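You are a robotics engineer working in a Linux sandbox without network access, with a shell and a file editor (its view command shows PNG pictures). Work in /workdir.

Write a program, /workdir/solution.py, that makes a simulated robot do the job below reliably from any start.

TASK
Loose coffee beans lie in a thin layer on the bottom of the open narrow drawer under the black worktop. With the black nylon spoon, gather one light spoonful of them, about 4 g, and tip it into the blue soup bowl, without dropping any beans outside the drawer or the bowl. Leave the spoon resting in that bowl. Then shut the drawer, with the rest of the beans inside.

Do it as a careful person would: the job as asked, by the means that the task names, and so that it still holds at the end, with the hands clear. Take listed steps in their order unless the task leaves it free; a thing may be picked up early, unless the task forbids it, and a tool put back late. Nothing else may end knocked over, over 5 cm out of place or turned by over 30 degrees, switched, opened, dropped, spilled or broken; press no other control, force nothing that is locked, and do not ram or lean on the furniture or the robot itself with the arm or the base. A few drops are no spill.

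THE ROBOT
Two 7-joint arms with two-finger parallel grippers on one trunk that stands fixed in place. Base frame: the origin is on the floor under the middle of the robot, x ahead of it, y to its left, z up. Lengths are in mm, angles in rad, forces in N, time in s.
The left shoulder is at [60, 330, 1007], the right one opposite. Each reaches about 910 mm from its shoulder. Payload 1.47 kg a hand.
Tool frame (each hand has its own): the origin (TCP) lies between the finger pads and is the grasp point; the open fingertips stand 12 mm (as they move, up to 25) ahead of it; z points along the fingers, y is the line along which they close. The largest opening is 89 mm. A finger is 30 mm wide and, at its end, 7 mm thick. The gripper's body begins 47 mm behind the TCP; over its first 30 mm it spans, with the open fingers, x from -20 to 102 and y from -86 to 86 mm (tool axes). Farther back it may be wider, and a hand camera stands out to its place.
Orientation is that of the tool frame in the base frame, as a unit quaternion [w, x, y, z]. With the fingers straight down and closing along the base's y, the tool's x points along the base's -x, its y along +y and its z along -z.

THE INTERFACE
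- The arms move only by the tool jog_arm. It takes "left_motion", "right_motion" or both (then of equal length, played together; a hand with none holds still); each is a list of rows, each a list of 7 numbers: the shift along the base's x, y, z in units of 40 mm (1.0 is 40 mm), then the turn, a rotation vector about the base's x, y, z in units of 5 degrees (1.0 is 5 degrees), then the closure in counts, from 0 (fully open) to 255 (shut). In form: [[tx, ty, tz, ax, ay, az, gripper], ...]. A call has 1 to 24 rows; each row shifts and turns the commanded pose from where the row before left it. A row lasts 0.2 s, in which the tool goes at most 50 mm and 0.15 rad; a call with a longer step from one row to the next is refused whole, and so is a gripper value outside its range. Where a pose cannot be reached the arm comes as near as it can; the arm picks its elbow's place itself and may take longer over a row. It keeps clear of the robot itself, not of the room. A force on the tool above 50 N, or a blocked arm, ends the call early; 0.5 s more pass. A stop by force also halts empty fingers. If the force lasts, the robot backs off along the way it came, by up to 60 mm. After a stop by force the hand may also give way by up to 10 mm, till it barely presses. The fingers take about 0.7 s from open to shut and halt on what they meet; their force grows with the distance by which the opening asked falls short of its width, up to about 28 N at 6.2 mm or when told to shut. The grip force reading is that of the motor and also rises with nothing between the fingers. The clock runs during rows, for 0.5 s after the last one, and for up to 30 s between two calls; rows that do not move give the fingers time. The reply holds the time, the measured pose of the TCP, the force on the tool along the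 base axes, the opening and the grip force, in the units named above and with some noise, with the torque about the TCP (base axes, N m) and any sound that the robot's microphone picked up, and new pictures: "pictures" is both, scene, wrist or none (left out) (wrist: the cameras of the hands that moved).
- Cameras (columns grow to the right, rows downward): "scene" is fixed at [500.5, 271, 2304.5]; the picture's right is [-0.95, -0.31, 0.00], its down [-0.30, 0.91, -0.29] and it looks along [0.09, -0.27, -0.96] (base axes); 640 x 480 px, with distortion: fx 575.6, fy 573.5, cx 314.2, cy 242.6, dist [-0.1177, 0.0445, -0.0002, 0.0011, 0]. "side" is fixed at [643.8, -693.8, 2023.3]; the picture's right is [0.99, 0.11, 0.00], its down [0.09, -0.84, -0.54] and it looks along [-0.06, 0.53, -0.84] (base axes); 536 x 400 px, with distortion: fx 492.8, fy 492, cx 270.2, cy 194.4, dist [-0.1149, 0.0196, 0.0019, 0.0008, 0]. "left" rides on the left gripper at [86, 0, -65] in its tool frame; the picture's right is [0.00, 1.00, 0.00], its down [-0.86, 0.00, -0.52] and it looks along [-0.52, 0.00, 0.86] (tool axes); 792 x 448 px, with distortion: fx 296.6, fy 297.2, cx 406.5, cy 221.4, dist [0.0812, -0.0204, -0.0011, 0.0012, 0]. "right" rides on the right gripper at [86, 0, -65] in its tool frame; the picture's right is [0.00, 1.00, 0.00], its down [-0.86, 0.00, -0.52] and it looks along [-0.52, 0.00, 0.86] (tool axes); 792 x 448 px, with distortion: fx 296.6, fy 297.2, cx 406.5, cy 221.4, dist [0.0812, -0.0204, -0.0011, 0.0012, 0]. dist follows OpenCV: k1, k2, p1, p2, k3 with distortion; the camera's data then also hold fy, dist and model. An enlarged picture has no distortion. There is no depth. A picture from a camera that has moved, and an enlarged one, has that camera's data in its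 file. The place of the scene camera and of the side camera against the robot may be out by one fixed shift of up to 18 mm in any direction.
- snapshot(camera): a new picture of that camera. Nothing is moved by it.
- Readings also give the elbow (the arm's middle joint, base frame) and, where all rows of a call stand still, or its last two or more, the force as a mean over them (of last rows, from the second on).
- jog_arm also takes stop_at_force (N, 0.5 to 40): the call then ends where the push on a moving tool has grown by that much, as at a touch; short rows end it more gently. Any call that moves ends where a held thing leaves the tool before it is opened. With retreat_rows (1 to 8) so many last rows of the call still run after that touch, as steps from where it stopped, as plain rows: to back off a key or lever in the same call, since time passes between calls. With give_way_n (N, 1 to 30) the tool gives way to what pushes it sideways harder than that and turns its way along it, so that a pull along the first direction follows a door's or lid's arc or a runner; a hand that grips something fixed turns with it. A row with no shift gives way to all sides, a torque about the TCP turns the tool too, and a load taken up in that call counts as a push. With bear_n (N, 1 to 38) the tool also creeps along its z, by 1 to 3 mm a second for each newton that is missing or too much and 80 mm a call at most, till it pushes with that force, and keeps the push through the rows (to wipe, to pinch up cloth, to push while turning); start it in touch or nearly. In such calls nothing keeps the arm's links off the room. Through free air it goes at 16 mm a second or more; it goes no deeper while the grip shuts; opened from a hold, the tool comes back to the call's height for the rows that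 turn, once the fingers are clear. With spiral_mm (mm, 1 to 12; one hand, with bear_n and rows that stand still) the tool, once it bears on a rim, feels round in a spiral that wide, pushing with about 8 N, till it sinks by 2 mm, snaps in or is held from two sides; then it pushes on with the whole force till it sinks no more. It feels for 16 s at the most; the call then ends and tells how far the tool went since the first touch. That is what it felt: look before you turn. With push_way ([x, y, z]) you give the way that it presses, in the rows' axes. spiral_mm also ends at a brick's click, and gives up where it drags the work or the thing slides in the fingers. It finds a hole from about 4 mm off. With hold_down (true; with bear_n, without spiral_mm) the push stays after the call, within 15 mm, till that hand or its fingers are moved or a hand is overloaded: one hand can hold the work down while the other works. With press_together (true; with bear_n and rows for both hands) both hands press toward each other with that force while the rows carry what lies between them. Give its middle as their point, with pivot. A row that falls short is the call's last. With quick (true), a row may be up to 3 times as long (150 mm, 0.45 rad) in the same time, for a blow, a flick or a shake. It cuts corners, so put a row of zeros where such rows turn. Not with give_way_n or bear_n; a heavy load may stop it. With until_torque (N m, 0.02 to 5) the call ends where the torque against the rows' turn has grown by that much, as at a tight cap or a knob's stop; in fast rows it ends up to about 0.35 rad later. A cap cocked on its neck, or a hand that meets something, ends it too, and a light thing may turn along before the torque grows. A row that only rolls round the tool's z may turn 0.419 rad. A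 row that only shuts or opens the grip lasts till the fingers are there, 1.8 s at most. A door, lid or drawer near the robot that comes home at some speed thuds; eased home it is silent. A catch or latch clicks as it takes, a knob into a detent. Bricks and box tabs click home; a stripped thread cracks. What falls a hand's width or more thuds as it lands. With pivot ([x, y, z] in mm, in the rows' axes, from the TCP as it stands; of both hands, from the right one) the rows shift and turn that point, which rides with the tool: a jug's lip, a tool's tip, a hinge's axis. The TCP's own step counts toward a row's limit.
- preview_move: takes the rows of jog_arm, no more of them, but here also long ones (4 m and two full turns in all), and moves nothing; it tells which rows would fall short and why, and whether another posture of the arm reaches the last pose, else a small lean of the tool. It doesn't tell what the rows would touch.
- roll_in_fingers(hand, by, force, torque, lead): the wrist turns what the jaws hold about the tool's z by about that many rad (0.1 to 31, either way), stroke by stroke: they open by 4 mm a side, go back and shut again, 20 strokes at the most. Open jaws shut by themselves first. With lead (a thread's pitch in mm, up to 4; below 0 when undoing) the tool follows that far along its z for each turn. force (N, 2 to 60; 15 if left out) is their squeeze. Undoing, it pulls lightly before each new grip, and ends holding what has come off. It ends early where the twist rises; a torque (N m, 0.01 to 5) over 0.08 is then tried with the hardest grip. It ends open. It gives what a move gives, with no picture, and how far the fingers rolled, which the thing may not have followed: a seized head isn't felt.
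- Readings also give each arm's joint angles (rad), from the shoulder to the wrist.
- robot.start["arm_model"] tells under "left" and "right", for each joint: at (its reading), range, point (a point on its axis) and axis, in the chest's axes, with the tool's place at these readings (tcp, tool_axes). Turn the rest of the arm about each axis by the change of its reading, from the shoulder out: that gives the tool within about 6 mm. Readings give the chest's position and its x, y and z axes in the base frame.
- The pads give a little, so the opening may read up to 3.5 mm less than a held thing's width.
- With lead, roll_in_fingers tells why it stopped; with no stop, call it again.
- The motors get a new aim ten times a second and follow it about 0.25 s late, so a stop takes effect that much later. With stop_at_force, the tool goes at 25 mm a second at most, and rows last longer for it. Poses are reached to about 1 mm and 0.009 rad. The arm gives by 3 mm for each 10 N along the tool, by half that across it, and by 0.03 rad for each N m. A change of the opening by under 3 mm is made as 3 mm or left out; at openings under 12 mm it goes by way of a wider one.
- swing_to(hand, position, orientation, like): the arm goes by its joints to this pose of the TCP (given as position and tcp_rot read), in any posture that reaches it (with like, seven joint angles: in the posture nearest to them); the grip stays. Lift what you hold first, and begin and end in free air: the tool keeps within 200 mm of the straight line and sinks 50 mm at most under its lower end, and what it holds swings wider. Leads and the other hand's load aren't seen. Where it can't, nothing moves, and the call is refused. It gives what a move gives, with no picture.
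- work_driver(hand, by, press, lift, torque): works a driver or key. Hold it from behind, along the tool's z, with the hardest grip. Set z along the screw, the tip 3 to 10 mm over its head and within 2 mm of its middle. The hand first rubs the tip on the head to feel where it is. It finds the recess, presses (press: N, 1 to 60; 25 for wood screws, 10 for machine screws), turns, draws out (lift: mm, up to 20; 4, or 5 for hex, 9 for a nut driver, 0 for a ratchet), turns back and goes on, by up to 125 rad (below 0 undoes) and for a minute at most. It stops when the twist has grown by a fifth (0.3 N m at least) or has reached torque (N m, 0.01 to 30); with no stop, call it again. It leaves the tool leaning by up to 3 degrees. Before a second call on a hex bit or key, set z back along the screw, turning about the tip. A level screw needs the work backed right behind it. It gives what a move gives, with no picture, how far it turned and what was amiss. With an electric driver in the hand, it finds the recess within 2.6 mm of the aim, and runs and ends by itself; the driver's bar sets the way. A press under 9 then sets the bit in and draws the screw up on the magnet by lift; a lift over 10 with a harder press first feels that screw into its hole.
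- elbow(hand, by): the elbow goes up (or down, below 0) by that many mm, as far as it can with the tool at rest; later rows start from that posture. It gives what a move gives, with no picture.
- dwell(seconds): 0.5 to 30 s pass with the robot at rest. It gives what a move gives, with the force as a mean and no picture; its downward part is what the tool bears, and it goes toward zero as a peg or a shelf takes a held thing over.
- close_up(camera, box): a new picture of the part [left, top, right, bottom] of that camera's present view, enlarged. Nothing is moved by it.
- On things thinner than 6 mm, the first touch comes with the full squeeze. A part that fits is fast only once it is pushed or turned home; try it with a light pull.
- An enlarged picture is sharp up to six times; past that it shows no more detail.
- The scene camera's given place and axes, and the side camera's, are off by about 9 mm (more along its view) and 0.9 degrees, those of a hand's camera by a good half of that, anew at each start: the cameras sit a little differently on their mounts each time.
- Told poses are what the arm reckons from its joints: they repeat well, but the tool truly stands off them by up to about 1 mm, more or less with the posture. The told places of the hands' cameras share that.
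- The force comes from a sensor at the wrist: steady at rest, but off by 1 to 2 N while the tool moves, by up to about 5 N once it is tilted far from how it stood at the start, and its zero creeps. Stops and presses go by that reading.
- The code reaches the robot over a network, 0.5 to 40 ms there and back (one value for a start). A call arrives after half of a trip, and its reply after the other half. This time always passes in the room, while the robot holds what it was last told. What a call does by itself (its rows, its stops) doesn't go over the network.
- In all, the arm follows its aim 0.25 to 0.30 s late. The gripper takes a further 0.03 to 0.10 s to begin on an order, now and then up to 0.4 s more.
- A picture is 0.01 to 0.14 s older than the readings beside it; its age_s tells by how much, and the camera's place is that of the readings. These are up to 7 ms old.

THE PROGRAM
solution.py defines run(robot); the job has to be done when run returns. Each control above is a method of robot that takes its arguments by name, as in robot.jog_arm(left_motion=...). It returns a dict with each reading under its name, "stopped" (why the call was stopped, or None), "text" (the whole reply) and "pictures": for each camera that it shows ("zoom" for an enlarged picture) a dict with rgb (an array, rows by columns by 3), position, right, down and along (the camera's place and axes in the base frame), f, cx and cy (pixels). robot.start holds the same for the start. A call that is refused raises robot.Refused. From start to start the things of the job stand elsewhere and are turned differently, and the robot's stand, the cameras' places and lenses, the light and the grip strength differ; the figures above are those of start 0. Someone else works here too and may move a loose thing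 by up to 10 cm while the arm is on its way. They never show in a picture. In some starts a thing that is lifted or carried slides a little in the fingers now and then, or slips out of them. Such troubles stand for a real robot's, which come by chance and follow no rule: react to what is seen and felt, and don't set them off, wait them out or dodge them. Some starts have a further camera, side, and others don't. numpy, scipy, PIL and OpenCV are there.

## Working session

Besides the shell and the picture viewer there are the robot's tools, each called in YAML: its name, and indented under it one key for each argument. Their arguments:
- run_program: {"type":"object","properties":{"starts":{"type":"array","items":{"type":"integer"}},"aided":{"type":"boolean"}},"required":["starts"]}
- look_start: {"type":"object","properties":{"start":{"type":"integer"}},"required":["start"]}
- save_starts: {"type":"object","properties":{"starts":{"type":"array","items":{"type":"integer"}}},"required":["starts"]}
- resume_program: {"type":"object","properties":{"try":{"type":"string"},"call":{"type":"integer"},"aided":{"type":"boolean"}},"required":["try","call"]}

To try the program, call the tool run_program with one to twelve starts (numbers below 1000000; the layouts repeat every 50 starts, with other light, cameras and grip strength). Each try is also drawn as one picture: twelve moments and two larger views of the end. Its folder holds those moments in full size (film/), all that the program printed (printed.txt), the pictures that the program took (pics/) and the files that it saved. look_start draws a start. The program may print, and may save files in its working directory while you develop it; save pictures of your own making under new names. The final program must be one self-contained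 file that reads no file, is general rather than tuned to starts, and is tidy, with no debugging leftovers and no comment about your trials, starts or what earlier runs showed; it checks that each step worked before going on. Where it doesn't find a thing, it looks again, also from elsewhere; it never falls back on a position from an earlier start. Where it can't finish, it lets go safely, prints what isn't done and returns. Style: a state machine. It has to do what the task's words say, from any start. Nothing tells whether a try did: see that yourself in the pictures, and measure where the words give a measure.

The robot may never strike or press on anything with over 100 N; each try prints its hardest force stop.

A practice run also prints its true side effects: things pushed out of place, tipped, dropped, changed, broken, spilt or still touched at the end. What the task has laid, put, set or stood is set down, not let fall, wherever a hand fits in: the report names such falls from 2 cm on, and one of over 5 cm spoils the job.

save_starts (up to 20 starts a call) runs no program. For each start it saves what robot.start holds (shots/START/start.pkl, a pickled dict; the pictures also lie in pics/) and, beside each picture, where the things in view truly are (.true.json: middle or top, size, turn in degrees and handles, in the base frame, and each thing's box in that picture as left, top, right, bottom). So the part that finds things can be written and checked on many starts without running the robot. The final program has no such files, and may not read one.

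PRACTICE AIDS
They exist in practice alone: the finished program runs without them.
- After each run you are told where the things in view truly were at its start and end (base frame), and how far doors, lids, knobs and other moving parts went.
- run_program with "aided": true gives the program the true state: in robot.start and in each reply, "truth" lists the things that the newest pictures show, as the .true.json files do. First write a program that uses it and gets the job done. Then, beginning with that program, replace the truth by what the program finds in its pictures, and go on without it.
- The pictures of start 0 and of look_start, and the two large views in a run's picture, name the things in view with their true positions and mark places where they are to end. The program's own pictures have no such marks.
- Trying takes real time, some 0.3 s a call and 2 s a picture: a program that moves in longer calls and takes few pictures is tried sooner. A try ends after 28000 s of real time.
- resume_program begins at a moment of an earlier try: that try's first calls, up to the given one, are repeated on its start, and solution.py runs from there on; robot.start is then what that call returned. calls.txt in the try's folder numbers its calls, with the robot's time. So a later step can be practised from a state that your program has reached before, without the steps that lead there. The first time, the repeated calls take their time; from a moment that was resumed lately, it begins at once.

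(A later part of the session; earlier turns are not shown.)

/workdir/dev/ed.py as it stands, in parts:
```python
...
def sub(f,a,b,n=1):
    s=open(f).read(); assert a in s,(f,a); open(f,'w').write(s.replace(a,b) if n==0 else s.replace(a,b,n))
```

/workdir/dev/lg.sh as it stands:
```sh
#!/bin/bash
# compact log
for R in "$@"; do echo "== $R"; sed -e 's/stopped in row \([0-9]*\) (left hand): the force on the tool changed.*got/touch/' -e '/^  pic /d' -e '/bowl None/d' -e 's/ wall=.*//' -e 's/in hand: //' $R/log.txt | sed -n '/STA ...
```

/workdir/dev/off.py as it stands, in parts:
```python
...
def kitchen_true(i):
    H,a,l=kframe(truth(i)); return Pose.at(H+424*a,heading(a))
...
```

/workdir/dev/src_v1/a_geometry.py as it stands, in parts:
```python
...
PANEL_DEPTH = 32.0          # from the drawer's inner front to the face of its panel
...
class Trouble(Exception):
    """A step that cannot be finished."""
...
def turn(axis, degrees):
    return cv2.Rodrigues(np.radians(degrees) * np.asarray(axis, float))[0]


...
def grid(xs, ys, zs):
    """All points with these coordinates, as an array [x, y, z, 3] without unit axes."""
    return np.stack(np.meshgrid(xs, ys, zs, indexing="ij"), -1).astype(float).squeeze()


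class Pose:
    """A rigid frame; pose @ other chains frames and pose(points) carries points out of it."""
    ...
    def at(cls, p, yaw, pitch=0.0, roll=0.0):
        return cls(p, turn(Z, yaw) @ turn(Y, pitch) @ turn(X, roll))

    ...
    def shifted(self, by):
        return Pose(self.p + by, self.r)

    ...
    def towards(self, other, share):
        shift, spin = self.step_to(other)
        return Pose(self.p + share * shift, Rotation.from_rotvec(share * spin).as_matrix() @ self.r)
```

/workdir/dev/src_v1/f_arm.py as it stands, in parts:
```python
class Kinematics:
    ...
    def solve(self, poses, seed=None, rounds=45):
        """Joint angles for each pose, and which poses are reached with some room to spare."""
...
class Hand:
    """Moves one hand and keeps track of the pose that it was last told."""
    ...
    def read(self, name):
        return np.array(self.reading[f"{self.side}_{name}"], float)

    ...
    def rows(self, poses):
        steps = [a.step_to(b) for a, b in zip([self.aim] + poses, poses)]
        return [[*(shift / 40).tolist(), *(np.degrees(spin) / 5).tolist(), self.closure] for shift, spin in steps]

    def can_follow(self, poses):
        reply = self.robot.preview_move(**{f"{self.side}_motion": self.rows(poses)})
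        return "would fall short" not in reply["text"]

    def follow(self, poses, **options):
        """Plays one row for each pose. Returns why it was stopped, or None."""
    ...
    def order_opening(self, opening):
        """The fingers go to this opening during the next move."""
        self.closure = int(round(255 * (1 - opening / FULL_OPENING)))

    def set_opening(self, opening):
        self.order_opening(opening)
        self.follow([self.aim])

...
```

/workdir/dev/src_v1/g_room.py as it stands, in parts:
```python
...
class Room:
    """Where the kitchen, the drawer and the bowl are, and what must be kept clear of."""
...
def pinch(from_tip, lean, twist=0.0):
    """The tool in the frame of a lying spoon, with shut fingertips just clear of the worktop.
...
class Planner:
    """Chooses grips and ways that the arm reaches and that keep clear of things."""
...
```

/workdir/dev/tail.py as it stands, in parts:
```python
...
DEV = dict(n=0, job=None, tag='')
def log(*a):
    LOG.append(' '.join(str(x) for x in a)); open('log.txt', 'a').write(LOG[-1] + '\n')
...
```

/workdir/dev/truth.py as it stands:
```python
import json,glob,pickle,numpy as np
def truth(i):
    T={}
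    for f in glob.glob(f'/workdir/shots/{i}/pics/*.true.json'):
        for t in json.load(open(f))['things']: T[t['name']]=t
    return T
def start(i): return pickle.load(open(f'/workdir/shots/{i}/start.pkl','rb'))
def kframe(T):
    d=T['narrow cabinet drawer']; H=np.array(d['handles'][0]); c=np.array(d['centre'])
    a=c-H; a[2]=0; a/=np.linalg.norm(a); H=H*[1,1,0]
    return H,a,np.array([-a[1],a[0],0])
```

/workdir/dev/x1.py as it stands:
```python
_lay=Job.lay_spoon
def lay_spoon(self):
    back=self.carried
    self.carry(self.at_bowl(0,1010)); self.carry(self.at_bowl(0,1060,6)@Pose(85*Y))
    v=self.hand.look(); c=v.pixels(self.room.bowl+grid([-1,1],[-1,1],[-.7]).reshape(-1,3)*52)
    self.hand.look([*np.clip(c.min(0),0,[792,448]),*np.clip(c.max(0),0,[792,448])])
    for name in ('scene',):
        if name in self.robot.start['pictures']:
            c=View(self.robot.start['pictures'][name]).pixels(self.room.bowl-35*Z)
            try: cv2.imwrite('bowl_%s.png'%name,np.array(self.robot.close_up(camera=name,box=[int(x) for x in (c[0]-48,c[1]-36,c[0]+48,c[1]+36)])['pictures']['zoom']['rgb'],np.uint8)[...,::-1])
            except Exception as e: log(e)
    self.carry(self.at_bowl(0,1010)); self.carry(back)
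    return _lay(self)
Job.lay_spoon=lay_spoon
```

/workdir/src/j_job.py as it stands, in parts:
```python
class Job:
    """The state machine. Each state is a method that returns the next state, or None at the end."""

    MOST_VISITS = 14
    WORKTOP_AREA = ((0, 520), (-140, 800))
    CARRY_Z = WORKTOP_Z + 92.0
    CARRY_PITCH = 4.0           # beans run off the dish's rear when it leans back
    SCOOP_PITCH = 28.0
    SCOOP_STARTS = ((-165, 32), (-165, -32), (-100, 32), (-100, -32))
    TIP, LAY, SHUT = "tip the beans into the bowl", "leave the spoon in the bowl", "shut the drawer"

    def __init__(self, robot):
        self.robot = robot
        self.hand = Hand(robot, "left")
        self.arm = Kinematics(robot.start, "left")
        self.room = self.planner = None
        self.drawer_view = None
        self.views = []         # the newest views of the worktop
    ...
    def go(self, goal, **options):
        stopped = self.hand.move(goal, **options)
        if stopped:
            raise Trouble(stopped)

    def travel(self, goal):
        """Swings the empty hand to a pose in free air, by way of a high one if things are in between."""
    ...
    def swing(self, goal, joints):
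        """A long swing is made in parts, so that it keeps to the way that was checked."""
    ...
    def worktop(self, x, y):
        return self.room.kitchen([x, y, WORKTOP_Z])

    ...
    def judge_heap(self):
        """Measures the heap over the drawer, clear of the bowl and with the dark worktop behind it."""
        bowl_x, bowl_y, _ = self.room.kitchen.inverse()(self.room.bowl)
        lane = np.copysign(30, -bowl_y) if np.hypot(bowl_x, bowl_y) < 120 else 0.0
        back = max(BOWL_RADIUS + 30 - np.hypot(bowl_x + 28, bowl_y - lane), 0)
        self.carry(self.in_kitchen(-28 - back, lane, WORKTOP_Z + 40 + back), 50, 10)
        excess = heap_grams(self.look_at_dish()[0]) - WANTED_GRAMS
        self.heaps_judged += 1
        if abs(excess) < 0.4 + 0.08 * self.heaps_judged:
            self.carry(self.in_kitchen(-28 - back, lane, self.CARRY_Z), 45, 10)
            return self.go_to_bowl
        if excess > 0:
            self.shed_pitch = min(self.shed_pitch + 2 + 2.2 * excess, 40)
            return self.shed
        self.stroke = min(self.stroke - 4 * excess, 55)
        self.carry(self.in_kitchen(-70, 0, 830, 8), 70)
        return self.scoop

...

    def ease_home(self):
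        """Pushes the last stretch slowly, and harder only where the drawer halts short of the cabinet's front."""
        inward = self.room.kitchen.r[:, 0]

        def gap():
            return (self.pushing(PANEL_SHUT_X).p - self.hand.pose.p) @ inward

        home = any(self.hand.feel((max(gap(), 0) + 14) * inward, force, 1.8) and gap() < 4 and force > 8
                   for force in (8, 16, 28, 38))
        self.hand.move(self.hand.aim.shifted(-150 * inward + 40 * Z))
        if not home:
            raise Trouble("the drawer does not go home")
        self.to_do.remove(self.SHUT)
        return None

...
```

View /workdir/runs/024_start165/film.png

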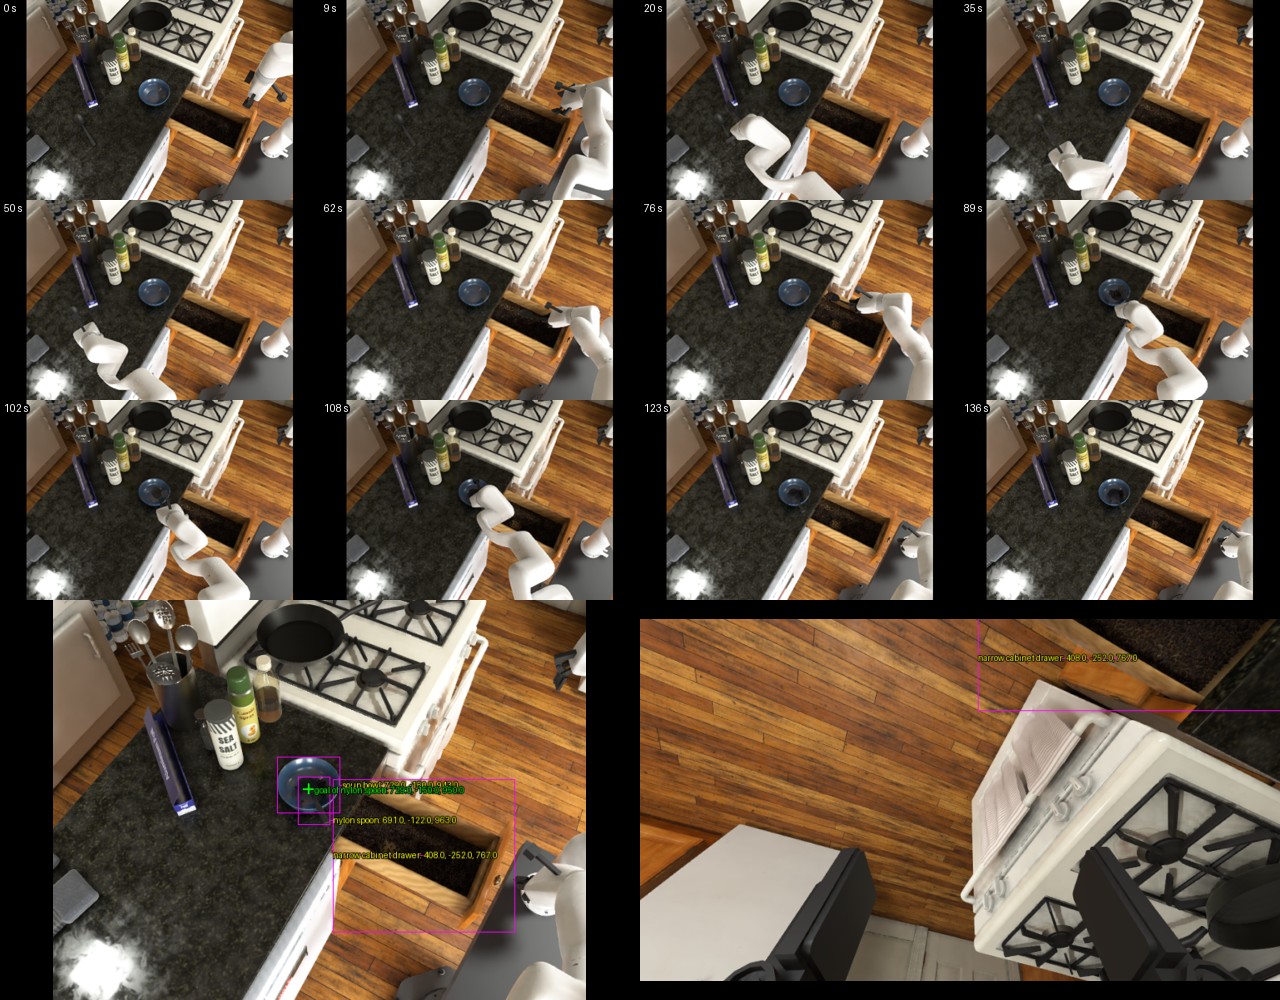

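```bash
cd /workdir && cat > /tmp/a.py <<'E'
exec(open('dev/off.py').read())
for i in range(20):
    k=kitchen_true(i); print(i,k([-402,0,0])[:2].round(),round(k.yaw),end='; ')
E
python3 /tmp/a.py; cat > dev/x5.py <<'E'
def find_drawer(self):
    other=Hand(self.robot,'right'); log('right', self.robot.dwell(seconds=0.5)['right_elbow'])
    def pushing(K,x,y,yaw,lean):
        axes = turn(Z, yaw) @ pinch(0, lean).r
        tips = grid([-15, 15], [-7, 7], [25]).reshape(-1, 3) @ axes.T
        return K @ Pose([x, y, 815] - tips[tips[:, 0].argmax()], axes)
    K=Pose.at([220,-200,0],0)
    goal=pushing(K,-25,65,-22,30).shifted(300*Z); self.swing(goal,self.arm.solve([goal])[0][0]); self.hand.set_opening(0)
    first=True
    for fx,fy,fyaw in ((190,-260,0),(160,-260,-6),(160,-260,6),(160,-300,0),(200,-330,0),(160,-200,0),(160,-100,0),(160,0,0),(200,0,-6),(200,50,-6),(280,-20,42),(240,-20,42)):
        K=Pose.at([fx,fy,0],fyaw); row=[]
        for yaw,lean in ((-22,30),(-22,20),(-40,30),(-40,38),(-55,38),(-55,45),(-70,45),(0,20),(20,20)):
            p=pushing(K,-25,65,yaw,lean)
            t=self.robot.preview_move(left_motion=self.hand.rows([p.shifted(z*Z) for z in range(260,-1,-26)]))['text']
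            bad='would fall short' in t
            if bad and (first or (yaw,lean)==(-22,30)): log(t[:500]); first=False
            row.append('X' if bad else '.')
        log(fx,fy,fyaw,*row)
Job.find_drawer=find_drawer
E
python3 dev/build.py dev/x5.py
```

```text
0 [ 250. -185.] 6; 1 [ 238. -145.] 4; 2 [ 252. -189.] 6; 3 [ 229. -136.] 2; 4 [ 309. -178.] -7; 5 [314.   2.] 44; 6 [ 233. -111.] 5; 7 [ 189. -177.] 0; 8 [247. -25.] -6; 9 [ 208. -183.] -6; 10 [ 192. -207.] -4; 11 [ 224. -133.] 2; 12 [ 183. -190.] 1; 13 [304. -16.] 39; 14 [ 196. -141.] -4; 15 [ 214. -270.] 5; 16 [ 222. -173.] 7; 17 [ 216. -146.] -1; 18 [308.  -8.] 41; 19 [ 193. -192.] 1; 1481 lines
```

run_program:
  starts: [15]
  aided: true

```text
start 15: the program ran to its end; ended at 10 s after 113 calls; force stops 0; side effects: none; picture: runs/025_start15/film.png
truly, at the start (base frame, mm): nylon spoon middle [905.0, 200.0, 919.0], turned -110.0 degrees; narrow cabinet drawer middle [408.0, -252.0, 767.0], slid to 420.0 (shut 0.0, open 430.0); soup bowl middle [729.0, -150.0, 943.0], turned -64.0 degrees
truly, at the end (base frame, mm): nylon spoon middle [905.0, 200.0, 919.0], turned -110.0 degrees; narrow cabinet drawer middle [408.0, -252.0, 767.0], slid to 420.0 (shut 0.0, open 430.0); soup bowl middle [729.0, -150.0, 943.0], turned -64.0 degrees
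truly, parts that move: narrow cabinet drawer slides from 0 (shut) to 430 (open) mm: 420 at the start, 420 to 420 on the way, 420 at the end; dishwasher cycle button slides from 0 (shut) to 2 (open) mm: -0 at the start, -0 to -0 on the way, -0 at the end; dishwasher dry button slides from 0 (shut) to 2 (open) mm: -0 at the start, -0 to -0 on the way, -0 at the end; dishwasher start button slides from 0 (shut) to 2 (open) mm: -0 at the start, -0 to -0 on the way, -0 at the end
Not done: tip the beans into the bowl, leave the spoon in the bowl, shut the drawer.
 t=10 wall=57
```

```bash
cd /workdir && cat runs/025*/log.txt | cut -c1-420
```

```text
STATE park t=0 wall=0
STATE find_drawer t=0 wall=8
right [-20.9, -483.8, 1248.9]
left hand would fall short: row 11 (row 11: the arm would meet the other arm; short by 9.0 mm and 0.0 rad; no clear posture reaches the last pose from here; it does with the tool turned by [-0.227, -0.087, -0.087] rad about the base axes)
190 -260 0 . . . . . . . . X
160 -260 -6 . . . . . . . . X
160 -260 6 . . . . . . . X X
left hand would fall short: row 5, 6, 7, 8, 9, 10, 11 (row 5: the arm would meet the other arm; short by 24.0 mm and 0.0 rad; no clear posture reaches the last pose from here; it does with the tool turned by [-0.209, -0.105, -0.087] rad about the base axes)
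160 -300 0 X X X X . . . X X
left hand would fall short: row 4, 5, 6, 7, 8, 9, 10, 11 (row 4: the arm would meet the other arm; short by 8.0 mm and 0.0 rad; no clear posture reaches the last pose from here; it does with the tool turned by [-0.419, 0.175, -0.262] rad about the base axes)
200 -330 0 X X X X . . . X X
160 -200 0 . . . . . . . . .
160 -100 0 . . . . . . . . .
160 0 0 . . . X X X X . .
200 0 -6 . . X X X X X . .
left hand would fall short: row 10, 11 (row 10: joint 2, 4 at its end (1 is at the shoulder); short by 14.0 mm and 0.0 rad; another posture of the arm reaches the last pose)
200 50 -6 X . X X X X X . .
280 -20 42 . . . . . . . . .
240 -20 42 . . . . . . . . .
```

```bash
cd /workdir && W=200 dev/lg.sh runs/024_start152 | head -9; python3 -c "
exec(open('dev/truth.py').read()); print(truth(3)['narrow cabinet drawer'])"
cat > /tmp/e.py <<'E'
exec(open('dev/ed.py').read())
J='src/j_job.py'
s=open(J).read(); a=s.index('    def pushing'); b=s.index('    def ease_home')
open(J,'w').write(s[:a]+'''    def pushing(self, x, style=PUSH_STYLES[0]):
        """The tool with its shut fingertips at this x, beside the knob; it levels out towards the worktop."""
        y, twist, lean = (np.interp(x, [-300, -60], ends) for ends in zip(style, (65, -22, 72)))
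        axes = pinch(0, lean, twist).r
        tips = grid([-15, 15], [-7, 7], [25]).reshape(-1, 3) @ axes.T
        return self.room.kitchen @ Pose([x, y, 815] - tips[tips[:, 0].argmax()], axes)

    def shut_drawer(self):
        """Comes down between the robot and the drawer's front, in a way that has room there, and pushes."""
        start = self.room.drawer_x - PANEL_DEPTH - 25
        self.travel(self.pushing(start + 80).shifted(280 * Z + 40 * Y))
        self.hand.order_opening(0.0)
        for style in self.PUSH_STYLES:
            way = [self.pushing(x, style) for x in np.arange(start, -50, 4.5)]
            above = way[0].shifted(130 * Z)
            if self.hand.can_follow([self.hand.aim.towards(above, 0.5), above, above.shifted(-65 * Z), *way[::8]]):
                self.go(above)
                self.go(way[0])
                stopped = self.hand.follow(way[1:], stop_at_force=40)
                if stopped:
                    raise Trouble(stopped)
                return self.ease_home
        raise Trouble("the drawer's front is out of reach")

'''+s[b:])
sub(J,'''    TIP, LAY, SHUT =''','''    PUSH_STYLES = ((65, -22, 30), (75, -45, 38), (80, -65, 48), (65, -10, 20), (65, 20, 20))    # y, twist and lean
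    TIP, LAY, SHUT =''')
sub(J,'0.4 + 0.08 * self.heaps_judged','0.6 + 0.06 * self.heaps_judged')
sub('src/a_geometry.py','1430.0','1450.0')
E
python3 /tmp/e.py
cat > dev/x5.py <<'E'
def find_drawer(self):
    for fx,fy,fyaw in ((214,-270,5),(170,-270,-6),(170,-310,6),(220,-340,6),(300,-330,-6),(170,-100,0),(180,0,-6),(200,50,-6),(247,-25,-6),(300,-20,42),(260,40,46),(340,-60,38),(280,-100,20)):
        self.room=Room(Pose.at([fx,fy,0],fyaw)@Pose(402*X),-370); self.planner=Planner(self.arm,self.room); start=-427; row=[]
        goal=self.pushing(start + 80).shifted(280 * Z + 40 * Y); q,ok=self.arm.solve([goal]); self.swing(goal,q[0]); self.hand.order_opening(0)
        for style in self.PUSH_STYLES:
            way = [self.pushing(x, style) for x in np.arange(start, 40, 4.5)]; above = way[0].shifted(130 * Z)
            row.append('.' if self.hand.can_follow([self.hand.aim.towards(above, 0.5), above, above.shifted(-65 * Z), *way[::8],way[-1]]) else 'X')
        log(fx,fy,fyaw,ok,*row)
    self.room=None
    return _fd(self)
_fd=Job.find_drawer
Job.find_drawer=find_drawer
def find_spoon(self):
    if DEV['layout']==10: self.PUSH_STYLES=self.PUSH_STYLES[2:]
    if DEV['layout']==8: self.PUSH_STYLES=self.PUSH_STYLES[3:]
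    return self.shut_drawer
Job.find_spoon=find_spoon
E
python3 dev/build.py dev/x5.py
```

```text
== runs/024_start152

find_spoon t=23 fit 0.76 0.83 [748.8 228.6 923. ] 175.7 fit 0.87 0.88 [748.8 229.3 923. ] 175.9
shift_spoon t=23 shift (105, 25, 180, 0) fit 0.94 0.95 [748.8 228.9 923. ] 175.7 fit 0.07 0.22 [749.2 233.6 923. ] 177.5
look_again t=46
find_spoon t=50 fit 0.65 0.81 [809.7 258.1 923. ] 175.5
shift_spoon t=50 shift (105, 45, 180, 0) fit 0.78 0.85 [810.1 258.4 923. ] 175.5 fit 0.33 0.95 [809.4 258.9 923. ] 175.3 follow: touch [] err [-0.4 -0. 4.6] F [0. 0.2 0.7] open 38.0 shut 10.0 [-0.2 -0
look_again t=81
find_spoon t=87 fit 0.88 0.89 [719.6 433. 923. ] 80.7
{'name': 'narrow cabinet drawer', 'centre': [424.0, -128.0, 767.0], 'handles': [[207.0, -137.0, 788.0]], 'moves': 'slides', 'axis': [-1.0, -0.04, 0.0], 'now': 420.0, 'shut_open': [0.0, 430.0], 'box': [-12, -5, 130, 275]}
1488 lines
```

run_program:
  starts: [15,10,8]
  aided: true

```text
start 15: the program ran to its end; ended at 83 s after 109 calls; force stops 0; side effects: none; picture: runs/026_start15/film.png
truly, at the start (base frame, mm): nylon spoon middle [905.0, 200.0, 919.0], turned -110.0 degrees; narrow cabinet drawer middle [408.0, -252.0, 767.0], slid to 420.0 (shut 0.0, open 430.0); soup bowl middle [729.0, -150.0, 943.0], turned -64.0 degrees
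truly, at the end (base frame, mm): nylon spoon middle [905.0, 200.0, 919.0], turned -110.0 degrees; narrow cabinet drawer middle [826.0, -213.0, 767.0], slid to -0.0 (shut 0.0, open 430.0); soup bowl middle [729.0, -150.0, 943.0], turned -64.0 degrees; front left burner knob middle [594.0, -576.0, 842.0], turned to 0.0 degrees (shut 0.0, open 200.0); sign slider middle [538.0, 176.0, 599.0], slid to -0.0 (shut 0.0, open 88.0)
truly, parts that move: narrow cabinet drawer slides from 0 (shut) to 430 (open) mm: 420 at the start, -0 to 420 on the way, -0 at the end; dishwasher cycle button slides from 0 (shut) to 2 (open) mm: -0 at the start, -0 to -0 on the way, -0 at the end; dishwasher dry button slides from 0 (shut) to 2 (open) mm: -0 at the start, -0 to -0 on the way, -0 at the end; dishwasher start button slides from 0 (shut) to 2 (open) mm: -0 at the start, -0 to -0 on the way, -0 at the end; front left burner knob turns from 0 (shut) to 200 (open) degrees: 0 at the start, 0 to 0 on the way, 0 at the end; foil box lid turns from 0 (shut) to 130 (open) degrees: 58 at the start, 58 to 58 on the way, 58 at the end; sign slider slides from 0 (shut) to 88 (open) mm: -0 at the start, -0 to -0 on the way, -0 at the end; narrow cabinet door turns from 0 (shut) to 100 (open) degrees: 0 at the start, 0 to 0 on the way, 0 at the end
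Not done: tip the beans into the bowl, leave the spoon in the bowl.
 shut_drawer ease_home t=83 wall=299

start 10: the program ran to its end; ended at 84 s after 109 calls; force stops 0; side effects: none; picture: runs/026_start10/film.png
truly, at the start (base frame, mm): nylon spoon middle [758.0, 251.0, 919.0], turned -162.0 degrees; narrow cabinet drawer middle [387.0, -221.0, 767.0], slid to 420.0 (shut 0.0, open 430.0); soup bowl middle [649.0, -282.0, 943.0], turned 2.0 degrees; dishwasher cycle button middle [582.0, 40.0, 812.0], slid to -0.0 (shut 0.0, open 2.0); dishwasher dry button middle [579.0, 10.0, 805.0], slid to -0.0 (shut 0.0, open 2.0); dishwasher start button middle [577.0, -24.0, 805.0], slid to -0.0 (shut 0.0, open 2.0)
truly, at the end (base frame, mm): nylon spoon middle [758.0, 251.0, 919.0], turned -162.0 degrees; narrow cabinet drawer middle [806.0, -252.0, 767.0], slid to -0.0 (shut 0.0, open 430.0); soup bowl middle [649.0, -282.0, 943.0], turned 2.0 degrees; front left burner knob middle [517.0, -571.0, 842.0], turned to 0.0 degrees (shut 0.0, open 200.0); sign slider middle [586.0, 180.0, 599.0], slid to -0.0 (shut 0.0, open 88.0)
truly, parts that move: narrow cabinet drawer slides from 0 (shut) to 430 (open) mm: 420 at the start, -0 to 420 on the way, -0 at the end; dishwasher cycle button slides from 0 (shut) to 2 (open) mm: -0 at the start, -0 to -0 on the way, -0 at the end; dishwasher dry button slides from 0 (shut) to 2 (open) mm: -0 at the start, -0 to -0 on the way, -0 at the end; dishwasher start button slides from 0 (shut) to 2 (open) mm: -0 at the start, -0 to -0 on the way, -0 at the end; front left burner knob turns from 0 (shut) to 200 (open) degrees: 0 at the start, 0 to 0 on the way, 0 at the end; sign slider slides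 from 0 (shut) to 88 (open) mm: -0 at the start, -0 to -0 on the way, -0 at the end; narrow cabinet door turns from 0 (shut) to 100 (open) degrees: 0 at the start, 0 to 0 on the way, 0 at the end
Not done: tip the beans into the bowl, leave the spoon in the bowl.
 shut_drawer ease_home t=84 wall=312

start 8: the program ran to its end; ended at 82 s after 109 calls; force stops 0; side effects: none; picture: runs/026_start8/film.png
truly, at the start (base frame, mm): nylon spoon middle [723.0, 231.0, 919.0], turned -14.0 degrees; narrow cabinet drawer middle [441.0, -47.0, 767.0], slid to 420.0 (shut 0.0, open 430.0); soup bowl middle [832.0, -55.0, 943.0], turned -117.0 degrees
truly, at the end (base frame, mm): nylon spoon middle [723.0, 231.0, 919.0], turned -14.0 degrees; narrow cabinet drawer middle [859.0, -94.0, 767.0], slid to -0.0 (shut 0.0, open 430.0); soup bowl middle [832.0, -55.0, 943.0], turned -117.0 degrees; dishwasher start button middle [639.0, 143.0, 805.0], slid to -0.0 (shut 0.0, open 2.0); dishwasher dry button middle [642.0, 177.0, 805.0], slid to -0.0 (shut 0.0, open 2.0); dishwasher cycle button middle [646.0, 206.0, 812.0], slid to -0.0 (shut 0.0, open 2.0); front left burner knob middle [558.0, -402.0, 842.0], turned to 0.0 degrees (shut 0.0, open 200.0); sign slider middle [655.0, 346.0, 599.0], slid to -0.0 (shut 0.0, open 88.0)
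truly, parts that move: narrow cabinet drawer slides from 0 (shut) to 430 (open) mm: 420 at the start, -0 to 420 on the way, -0 at the end; front left burner knob turns from 0 (shut) to 200 (open) degrees: 0 at the start, 0 to 0 on the way, 0 at the end; back left burner knob turns from 0 (shut) to 200 (open) degrees: 0 at the start, 0 to 0 on the way, 0 at the end; dishwasher start button slides from 0 (shut) to 2 (open) mm: -0 at the start, -0 to -0 on the way, -0 at the end; dishwasher dry button slides from 0 (shut) to 2 (open) mm: -0 at the start, -0 to -0 on the way, -0 at the end; dishwasher cycle button slides from 0 (shut) to 2 (open) mm: -0 at the start, -0 to -0 on the way, -0 at the end; foil box lid turns from 0 (shut) to 130 (open) degrees: 58 at the start, 58 to 58 on the way, 58 at the end; sign slider slides from 0 (shut) to 88 (open) mm: -0 at the start, -0 to -0 on the way, -0 at the end
Not done: tip the beans into the bowl, leave the spoon in the bowl.
 shut_drawer ease_home t=82 wall=299
```

```bash
cd /workdir && grep True runs/026_start15/log.txt;  grep False runs/026_start15/log.txt; dev/lg.sh runs/026*
```

```text
214 -270 5 [ True] X . . X X
170 -270 -6 [ True] X . . X X
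170 -310 6 [ True] X X . X X
220 -340 6 [ True] X X . X X
300 -330 -6 [ True] X X X X X
170 -100 0 [ True] . . . . .
180 0 -6 [ True] . X X . .
200 50 -6 [ True] X X X X .
247 -25 -6 [ True] . X X . .
300 -20 42 [ True] . . . . .
260 40 46 [ True] . X X . .
340 -60 38 [ True] . . . . .
280 -100 20 [ True] . . . . .
== runs/026_start10

find_spoon t=44
shut_drawer t=44
ease_home t=71 follow: touch ['heard: thud'] err [-14.8 3.7 1.5] F [-1.6 -1.5 -0.5] open 0.0 follow: touch [] err [-14.7 1. 0. ] F [-1.4 -1.6 -0.7] open 0.0

== runs/026_start15

find_spoon t=43
shut_drawer t=43 preview short
ease_home t=69 follow: touch ['heard: thud'] err [-14.1 -1.4 1.6] F [0. 0.4 0.4] open 0.0 follow: touch [] err [-14.4 -1.3 0.1] F [-0.5 0.6 0.1] open 0.0

== runs/026_start8

find_spoon t=43
shut_drawer t=43
ease_home t=69 follow: touch ['heard: thud'] err [-14.7 1. 0. ] F [ 0.5 1.5 -0.6] open 0.0 follow: touch [] err [-14.7 1.1 -1.2] F [ 0.7 1. -0.2] open 0.0
```

```bash
cd /workdir && python3 dev/build.py dev/x1.py
```

```text
1485 lines
```

run_program:
  starts: [20,21,22,23,24,25,26,27,28,29]

```text
start 20: the program ran to its end; ended at 74 s after 66 calls; force stops 0; side effects: none; picture: runs/027_start20/film.png
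truly, at the start (base frame, mm): nylon spoon middle [748.0, 387.0, 919.0], turned -101.0 degrees; narrow cabinet drawer middle [684.0, -199.0, 767.0], slid to 420.0 (shut 0.0, open 430.0); soup bowl middle [767.0, 113.0, 943.0], turned 104.0 degrees
truly, at the end (base frame, mm): nylon spoon middle [748.0, 387.0, 919.0], turned -101.0 degrees; narrow cabinet drawer middle [684.0, -199.0, 767.0], slid to 420.0 (shut 0.0, open 430.0); soup bowl middle [767.0, 113.0, 943.0], turned 104.0 degrees; dishwasher cycle button middle [603.0, 116.0, 812.0], slid to -0.0 (shut 0.0, open 2.0); dishwasher dry button middle [625.0, 95.0, 805.0], slid to -0.0 (shut 0.0, open 2.0); dishwasher start button middle [649.0, 72.0, 805.0], slid to -0.0 (shut 0.0, open 2.0)
truly, parts that move: narrow cabinet drawer slides from 0 (shut) to 430 (open) mm: 420 at the start, 420 to 420 on the way, 420 at the end; dishwasher cycle button slides from 0 (shut) to 2 (open) mm: -0 at the start, -0 to -0 on the way, -0 at the end; dishwasher dry button slides from 0 (shut) to 2 (open) mm: -0 at the start, -0 to -0 on the way, -0 at the end; dishwasher start button slides from 0 (shut) to 2 (open) mm: -0 at the start, -0 to -0 on the way, -0 at the end
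Trouble in survey: the drawer and the worktop's edge could not be measured
Trouble in survey: the drawer and the worktop's edge could not be measured
Trouble in survey: the drawer and the worktop's edge could not be measured
Not done: tip the beans into the bowl, leave the spoon in the bowl, shut the drawer.
ind_drawer survey t=74 wall=261

start 21: the program ran to its end; ended at 282 s after 127 calls; force stops 0; side effects: none; picture: runs/027_start21/film.png
truly, at the start (base frame, mm): nylon spoon middle [738.0, 243.0, 919.0], turned 38.0 degrees; narrow cabinet drawer middle [410.0, -240.0, 767.0], slid to 420.0 (shut 0.0, open 430.0); soup bowl middle [810.0, -73.0, 943.0], turned 177.0 degrees
truly, at the end (base frame, mm): nylon spoon middle [767.0, -50.0, 964.0], turned -119.0 degrees; narrow cabinet drawer middle [829.0, -210.0, 767.0], slid to -0.0 (shut 0.0, open 430.0); soup bowl middle [810.0, -73.0, 943.0], turned 177.0 degrees; dishwasher start button middle [569.0, -17.0, 805.0], slid to -0.0 (shut 0.0, open 2.0); dishwasher cycle button middle [564.0, 46.0, 812.0], slid to -0.0 (shut 0.0, open 2.0); front left burner knob middle [589.0, -567.0, 842.0], turned to 0.0 degrees (shut 0.0, open 200.0); sign slider middle [548.0, 185.0, 599.0], slid to -0.0 (shut 0.0, open 88.0)
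truly, parts that move: narrow cabinet drawer slides from 0 (shut) to 430 (open) mm: 420 at the start, -0 to 420 on the way, -0 at the end; dishwasher cycle button slides from 0 (shut) to 2 (open) mm: -0 at the start, -0 to -0 on the way, -0 at the end; dishwasher dry button slides from 0 (shut) to 2 (open) mm: -0 at the start, -0 to -0 on the way, -0 at the end; dishwasher start button slides from 0 (shut) to 2 (open) mm: -0 at the start, -0 to -0 on the way, -0 at the end; front left burner knob turns from 0 (shut) to 200 (open) degrees: 0 at the start, 0 to 0 on the way, 0 at the end; foil box lid turns from 0 (shut) to 130 (open) degrees: 58 at the start, 58 to 58 on the way, 58 at the end; sign slider slides from 0 (shut) to 88 (open) mm: -0 at the start, -0 to -0 on the way, -0 at the end; back left burner knob turns from 0 (shut) to 200 (open) degrees: 0 at the start, 0 to 0 on the way, 0 at the end
 shift L take drawer scoop scoop scoop shed shed scoop END t=282 wall=1191

start 22: the program ran to its end; ended at 156 s after 78 calls; force stops 0; side effects: none; picture: runs/027_start22/film.png
truly, at the start (base frame, mm): nylon spoon middle [769.0, 426.0, 919.0], turned -75.0 degrees; narrow cabinet drawer middle [418.0, -84.0, 767.0], slid to 420.0 (shut 0.0, open 430.0); soup bowl middle [756.0, 39.0, 943.0], turned 32.0 degrees
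truly, at the end (base frame, mm): nylon spoon middle [712.0, 58.0, 964.0], turned -116.0 degrees; narrow cabinet drawer middle [835.0, -33.0, 767.0], slid to -0.0 (shut 0.0, open 430.0); soup bowl middle [756.0, 39.0, 943.0], turned 32.0 degrees; front left burner knob middle [613.0, -402.0, 842.0], turned to 0.0 degrees (shut 0.0, open 200.0); sign slider middle [535.0, 348.0, 599.0], slid to -0.0 (shut 0.0, open 88.0)
truly, parts that move: narrow cabinet drawer slides from 0 (shut) to 430 (open) mm: 420 at the start, -0 to 420 on the way, -0 at the end; dishwasher cycle button slides from 0 (shut) to 2 (open) mm: -0 at the start, -0 to -0 on the way, -0 at the end; dishwasher dry button slides from 0 (shut) to 2 (open) mm: -0 at the start, -0 to -0 on the way, -0 at the end; dishwasher start button slides from 0 (shut) to 2 (open) mm: -0 at the start, -0 to -0 on the way, -0 at the end; front left burner knob turns from 0 (shut) to 200 (open) degrees: 0 at the start, 0 to 0 on the way, 0 at the end; foil box lid turns from 0 (shut) to 130 (open) degrees: 58 at the start, 58 to 58 on the way, 58 at the end; sign slider slides from 0 (shut) to 88 (open) mm: -0 at the start, -0 to -0 on the way, -0 at the end; narrow cabinet door turns from 0 (shut) to 100 (open) degrees: 0 at the start, 0 to 0 on the way, 0 at the end
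 take drawer scoop END t=156 wall=671

start 23: the program ran to its end; ended at 171 s after 85 calls; force stops 0; side effects: none; picture: runs/027_start23/film.png
truly, at the start (base frame, mm): nylon spoon middle [739.0, 104.0, 919.0], turned -143.0 degrees; narrow cabinet drawer middle [448.0, -155.0, 767.0], slid to 420.0 (shut 0.0, open 430.0); soup bowl middle [769.0, -117.0, 943.0], turned -108.0 degrees
truly, at the end (base frame, mm): nylon spoon middle [728.0, -92.0, 964.0], turned -124.0 degrees; narrow cabinet drawer middle [866.0, -110.0, 767.0], slid to -0.0 (shut 0.0, open 430.0); soup bowl middle [768.0, -117.0, 943.0], turned -108.0 degrees; dishwasher start button middle [599.0, 73.0, 805.0], slid to -0.0 (shut 0.0, open 2.0); dishwasher cycle button middle [592.0, 137.0, 812.0], slid to -0.0 (shut 0.0, open 2.0); front left burner knob middle [639.0, -476.0, 842.0], turned to 0.0 degrees (shut 0.0, open 200.0); sign slider middle [571.0, 275.0, 599.0], slid to -0.0 (shut 0.0, open 88.0)
truly, parts that move: narrow cabinet drawer slides from 0 (shut) to 430 (open) mm: 420 at the start, -0 to 420 on the way, -0 at the end; dishwasher start button slides from 0 (shut) to 2 (open) mm: -0 at the start, -0 to -0 on the way, -0 at the end; dishwasher cycle button slides from 0 (shut) to 2 (open) mm: -0 at the start, -0 to -0 on the way, -0 at the end; dishwasher dry button slides from 0 (shut) to 2 (open) mm: -0 at the start, -0 to -0 on the way, -0 at the end; front left burner knob turns from 0 (shut) to 200 (open) degrees: 0 at the start, 0 to 0 on the way, 0 at the end; foil box lid turns from 0 (shut) to 130 (open) degrees: 58 at the start, 58 to 58 on the way, 58 at the end; sign slider slides from 0 (shut) to 88 (open) mm: -0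 at the start, -0 to -0 on the way, -0 at the end; back left burner knob turns from 0 (shut) to 200 (open) degrees: 0 at the start, 0 to 0 on the way, 0 at the end
 take drawer scoop shed END t=171 wall=772

start 24: the program ran to its end; ended at 206 s after 107 calls; force stops 0; side effects: none; picture: runs/027_start24/film.png
truly, at the start (base frame, mm): nylon spoon middle [906.0, 175.0, 919.0], turned -43.0 degrees; narrow cabinet drawer middle [418.0, -71.0, 767.0], slid to 420.0 (shut 0.0, open 430.0); soup bowl middle [750.0, -192.0, 943.0], turned -10.0 degrees
truly, at the end (base frame, mm): nylon spoon middle [713.0, -162.0, 963.0], turned -129.0 degrees; narrow cabinet drawer middle [836.0, -106.0, 767.0], slid to -0.0 (shut 0.0, open 430.0); soup bowl middle [750.0, -192.0, 943.0], turned -10.0 degrees; dishwasher start button middle [610.0, 124.0, 805.0], slid to -0.0 (shut 0.0, open 2.0); dishwasher dry button middle [612.0, 158.0, 805.0], slid to -0.0 (shut 0.0, open 2.0); dishwasher cycle button middle [615.0, 188.0, 812.0], slid to -0.0 (shut 0.0, open 2.0); front left burner knob middle [544.0, -422.0, 842.0], turned to 0.0 degrees (shut 0.0, open 200.0); sign slider middle [621.0, 328.0, 599.0], slid to -0.0 (shut 0.0, open 88.0)
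truly, parts that move: narrow cabinet drawer slides from 0 (shut) to 430 (open) mm: 420 at the start, -0 to 420 on the way, -0 at the end; dishwasher cycle button slides from 0 (shut) to 2 (open) mm: -0 at the start, -0 to -0 on the way, -0 at the end; dishwasher dry button slides from 0 (shut) to 2 (open) mm: -0 at the start, -0 to -0 on the way, -0 at the end; dishwasher start button slides from 0 (shut) to 2 (open) mm: -0 at the start, -0 to -0 on the way, -0 at the end; front left burner knob turns from 0 (shut) to 200 (open) degrees: 0 at the start, 0 to 0 on the way, 0 at the end; foil box lid turns from 0 (shut) to 130 (open) degrees: 58 at the start, 58 to 58 on the way, 58 at the end; sign slider slides from 0 (shut) to 88 (open) mm: -0 at the start, -0 to -0 on the way, -0 at the end; back left burner knob turns from 0 (shut) to 200 (open) degrees: 0 at the start, 0 to 0 on the way, 0 at the end
 shift L take drawer scoop shed shed END t=206 wall=887

start 25: the program ran to its end; ended at 167 s after 82 calls; force stops 0; side effects: none; picture: runs/027_start25/film.png
truly, at the start (base frame, mm): nylon spoon middle [794.0, 244.0, 919.0], turned -58.0 degrees; narrow cabinet drawer middle [419.0, -234.0, 767.0], slid to 420.0 (shut 0.0, open 430.0); soup bowl middle [777.0, -130.0, 943.0], turned 78.0 degrees
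truly, at the end (base frame, mm): nylon spoon middle [737.0, -103.0, 964.0], turned -124.0 degrees; narrow cabinet drawer middle [838.0, -265.0, 767.0], slid to -0.0 (shut 0.0, open 430.0); soup bowl middle [777.0, -130.0, 943.0], turned 78.0 degrees; dishwasher start button middle [609.0, -37.0, 805.0], slid to -0.0 (shut 0.0, open 2.0); dishwasher dry button middle [611.0, -3.0, 805.0], slid to -0.0 (shut 0.0, open 2.0); dishwasher cycle button middle [614.0, 27.0, 812.0], slid to -0.0 (shut 0.0, open 2.0); front left burner knob middle [549.0, -584.0, 842.0], turned to 0.0 degrees (shut 0.0, open 200.0); sign slider middle [618.0, 167.0, 599.0], slid to -0.0 (shut 0.0, open 88.0)
truly, parts that move: narrow cabinet drawer slides from 0 (shut) to 430 (open) mm: 420 at the start, -0 to 420 on the way, -0 at the end; dishwasher start button slides from 0 (shut) to 2 (open) mm: -0 at the start, -0 to -0 on the way, -0 at the end; dishwasher dry button slides from 0 (shut) to 2 (open) mm: -0 at the start, -0 to -0 on the way, -0 at the end; dishwasher cycle button slides from 0 (shut) to 2 (open) mm: -0 at the start, -0 to -0 on the way, -0 at the end; front left burner knob turns from 0 (shut) to 200 (open) degrees: 0 at the start, 0 to 0 on the way, 0 at the end; sign slider slides from 0 (shut) to 88 (open) mm: -0 at the start, -0 to -0 on the way, -0 at the end; foil box lid turns from 0 (shut) to 130 (open) degrees: 58 at the start, 58 to 58 on the way, 58 at the end; narrow cabinet door turns from 0 (shut) to 100 (open) degrees: 0 at the start, 0 to 0 on the way, 0 at the end
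 take drawer scoop END t=166 wall=730

start 26: the program ran to its end; ended at 196 s after 100 calls; force stops 0; side effects: none; picture: runs/027_start26/film.png
truly, at the start (base frame, mm): nylon spoon middle [818.0, 178.0, 919.0], turned 8.0 degrees; narrow cabinet drawer middle [404.0, -194.0, 767.0], slid to 420.0 (shut 0.0, open 430.0); soup bowl middle [694.0, -37.0, 943.0], turned 35.0 degrees
truly, at the end (base frame, mm): nylon spoon middle [652.0, -12.0, 964.0], turned -121.0 degrees; narrow cabinet drawer middle [824.0, -172.0, 767.0], slid to -0.0 (shut 0.0, open 430.0); soup bowl middle [694.0, -37.0, 943.0], turned 35.0 degrees; dishwasher start button middle [568.0, 26.0, 805.0], slid to -0.0 (shut 0.0, open 2.0); dishwasher dry button middle [566.0, 60.0, 805.0], slid to -0.0 (shut 0.0, open 2.0); dishwasher cycle button middle [564.0, 90.0, 812.0], slid to -0.0 (shut 0.0, open 2.0); front left burner knob middle [577.0, -525.0, 842.0], turned to 0.0 degrees (shut 0.0, open 200.0); sign slider middle [551.0, 229.0, 599.0], slid to -0.0 (shut 0.0, open 88.0)
truly, parts that move: narrow cabinet drawer slides from 0 (shut) to 430 (open) mm: 420 at the start, -0 to 420 on the way, -0 at the end; dishwasher cycle button slides from 0 (shut) to 2 (open) mm: -0 at the start, -0 to -0 on the way, -0 at the end; dishwasher dry button slides from 0 (shut) to 2 (open) mm: -0 at the start, -0 to -0 on the way, -0 at the end; dishwasher start button slides from 0 (shut) to 2 (open) mm: -0 at the start, -0 to -0 on the way, -0 at the end; front left burner knob turns from 0 (shut) to 200 (open) degrees: 0 at the start, 0 to 0 on the way, 0 at the end; foil box lid turns from 0 (shut) to 130 (open) degrees: 58 at the start, 58 to 58 on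 the way, 58 at the end; sign slider slides from 0 (shut) to 88 (open) mm: -0 at the start, -0 to -0 on the way, -0 at the end; narrow cabinet door turns from 0 (shut) to 100 (open) degrees: 0 at the start, 0 to 0 on the way, 0 at the end
 shift L take drawer scoop END t=196 wall=878

start 27: the program ran to its end; ended at 210 s after 111 calls; force stops 0; side effects: none; picture: runs/027_start27/film.png
truly, at the start (base frame, mm): nylon spoon middle [866.0, 70.0, 919.0], turned -6.0 degrees; narrow cabinet drawer middle [402.0, -172.0, 767.0], slid to 420.0 (shut 0.0, open 430.0); soup bowl middle [725.0, -116.0, 943.0], turned -20.0 degrees
truly, at the end (base frame, mm): nylon spoon middle [685.0, -91.0, 964.0], turned -128.0 degrees; narrow cabinet drawer middle [821.0, -201.0, 767.0], slid to -0.0 (shut 0.0, open 430.0); soup bowl middle [725.0, -116.0, 943.0], turned -20.0 degrees; front left burner knob middle [534.0, -522.0, 842.0], turned to 0.0 degrees (shut 0.0, open 200.0); sign slider middle [598.0, 230.0, 599.0], slid to -0.0 (shut 0.0, open 88.0)
truly, parts that move: narrow cabinet drawer slides from 0 (shut) to 430 (open) mm: 420 at the start, -0 to 420 on the way, -0 at the end; dishwasher cycle button slides from 0 (shut) to 2 (open) mm: -0 at the start, -0 to -0 on the way, -0 at the end; dishwasher dry button slides from 0 (shut) to 2 (open) mm: -0 at the start, -0 to -0 on the way, -0 at the end; dishwasher start button slides from 0 (shut) to 2 (open) mm: -0 at the start, -0 to -0 on the way, -0 at the end; front left burner knob turns from 0 (shut) to 200 (open) degrees: 0 at the start, 0 to 0 on the way, 0 at the end; foil box lid turns from 0 (shut) to 130 (open) degrees: 58 at the start, 58 to 58 on the way, 58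 at the end; sign slider slides from 0 (shut) to 88 (open) mm: -0 at the start, -0 to -0 on the way, -0 at the end; narrow cabinet door turns from 0 (shut) to 100 (open) degrees: 0 at the start, 0 to 0 on the way, 0 at the end
 shift L shift L take drawer scoop END t=210 wall=906

start 28: the program ran to its end; ended at 194 s after 99 calls; force stops 0; side effects: none; picture: runs/027_start28/film.png
truly, at the start (base frame, mm): nylon spoon middle [748.0, 231.0, 919.0], turned 161.0 degrees; narrow cabinet drawer middle [393.0, -223.0, 767.0], slid to 420.0 (shut 0.0, open 430.0); soup bowl middle [740.0, -83.0, 943.0], turned 172.0 degrees
truly, at the end (base frame, mm): nylon spoon middle [700.0, -57.0, 964.0], turned -121.0 degrees; narrow cabinet drawer middle [813.0, -244.0, 767.0], slid to -0.0 (shut 0.0, open 430.0); soup bowl middle [740.0, -83.0, 943.0], turned 172.0 degrees; dishwasher start button middle [578.0, -22.0, 805.0], slid to -0.0 (shut 0.0, open 2.0); dishwasher cycle button middle [581.0, 42.0, 812.0], slid to -0.0 (shut 0.0, open 2.0); front left burner knob middle [532.0, -570.0, 842.0], turned to 0.0 degrees (shut 0.0, open 200.0); sign slider middle [582.0, 182.0, 599.0], slid to -0.0 (shut 0.0, open 88.0)
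truly, parts that move: narrow cabinet drawer slides from 0 (shut) to 430 (open) mm: 420 at the start, -0 to 420 on the way, -0 at the end; dishwasher cycle button slides from 0 (shut) to 2 (open) mm: -0 at the start, -0 to -0 on the way, -0 at the end; dishwasher dry button slides from 0 (shut) to 2 (open) mm: -0 at the start, -0 to -0 on the way, -0 at the end; dishwasher start button slides from 0 (shut) to 2 (open) mm: -0 at the start, -0 to -0 on the way, -0 at the end; front left burner knob turns from 0 (shut) to 200 (open) degrees: 0 at the start, 0 to 0 on the way, 0 at the end; sign slider slides from 0 (shut) to 88 (open) mm: -0 at the start, -0 to -0 on the way, -0 at the end; foil box lid turns from 0 (shut) to 130 (open) degrees: 58 at the start, 58 to 58 on the way, 58 at the end; narrow cabinet door turns from 0 (shut) to 100 (open) degrees: 0 at the start, 0 to 0 on the way, 0 at the end
 shift L take drawer scoop END t=194 wall=835

start 29: the program ran to its end; ended at 200 s after 103 calls; force stops 0; side effects: none; picture: runs/027_start29/film.png
truly, at the start (base frame, mm): nylon spoon middle [697.0, 510.0, 919.0], turned -150.0 degrees; narrow cabinet drawer middle [426.0, 111.0, 767.0], slid to 420.0 (shut 0.0, open 430.0); soup bowl middle [668.0, 335.0, 943.0], turned -48.0 degrees; dishwasher cycle button middle [390.0, 434.0, 812.0], slid to -0.0 (shut 0.0, open 2.0)
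truly, at the end (base frame, mm): nylon spoon middle [620.0, 335.0, 964.0], turned -92.0 degrees; narrow cabinet drawer middle [753.0, 375.0, 767.0], slid to -0.0 (shut 0.0, open 430.0); soup bowl middle [668.0, 335.0, 943.0], turned -48.0 degrees; dishwasher start button middle [430.0, 384.0, 805.0], slid to -0.0 (shut 0.0, open 2.0); dishwasher dry button middle [409.0, 411.0, 805.0], slid to -0.0 (shut 0.0, open 2.0); dishwasher cycle button middle [390.0, 434.0, 812.0], slid to -0.0 (shut 0.0, open 2.0); front left burner knob middle [760.0, -56.0, 842.0], turned to 0.0 degrees (shut 0.0, open 200.0); sign slider middle [298.0, 539.0, 599.0], slid to -0.0 (shut 0.0, open 88.0)
truly, parts that move: narrow cabinet drawer slides from 0 (shut) to 430 (open) mm: 420 at the start, -0 to 420 on the way, -0 at the end; dishwasher cycle button slides from 0 (shut) to 2 (open) mm: -0 at the start, -0 to -0 on the way, -0 at the end; dishwasher start button slides from 0 (shut) to 2 (open) mm: -0 at the start, -0 to -0 on the way, -0 at the end; dishwasher dry button slides from 0 (shut) to 2 (open) mm: -0 at the start, -0 to -0 on the way, -0 at the end; front left burner knob turns from 0 (shut) to 200 (open) degrees: 0 at the start, 0 to 0 on the way, 0 at the end; foil box lid turns from 0 (shut) to 130 (open) degrees: 58 at the start, 58 to 58 on the way, 58 at the end; sign slider slides from 0 (shut) to 88 (open) mm: -0 at the start, -0 to -0 on the way, -0 at the end; back left burner knob turns from 0 (shut) to 200 (open) degrees: 0 at the start, 0 to 0 on the way, 0 at the end
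 shift L take drawer scoop shed END t=200 wall=901
```

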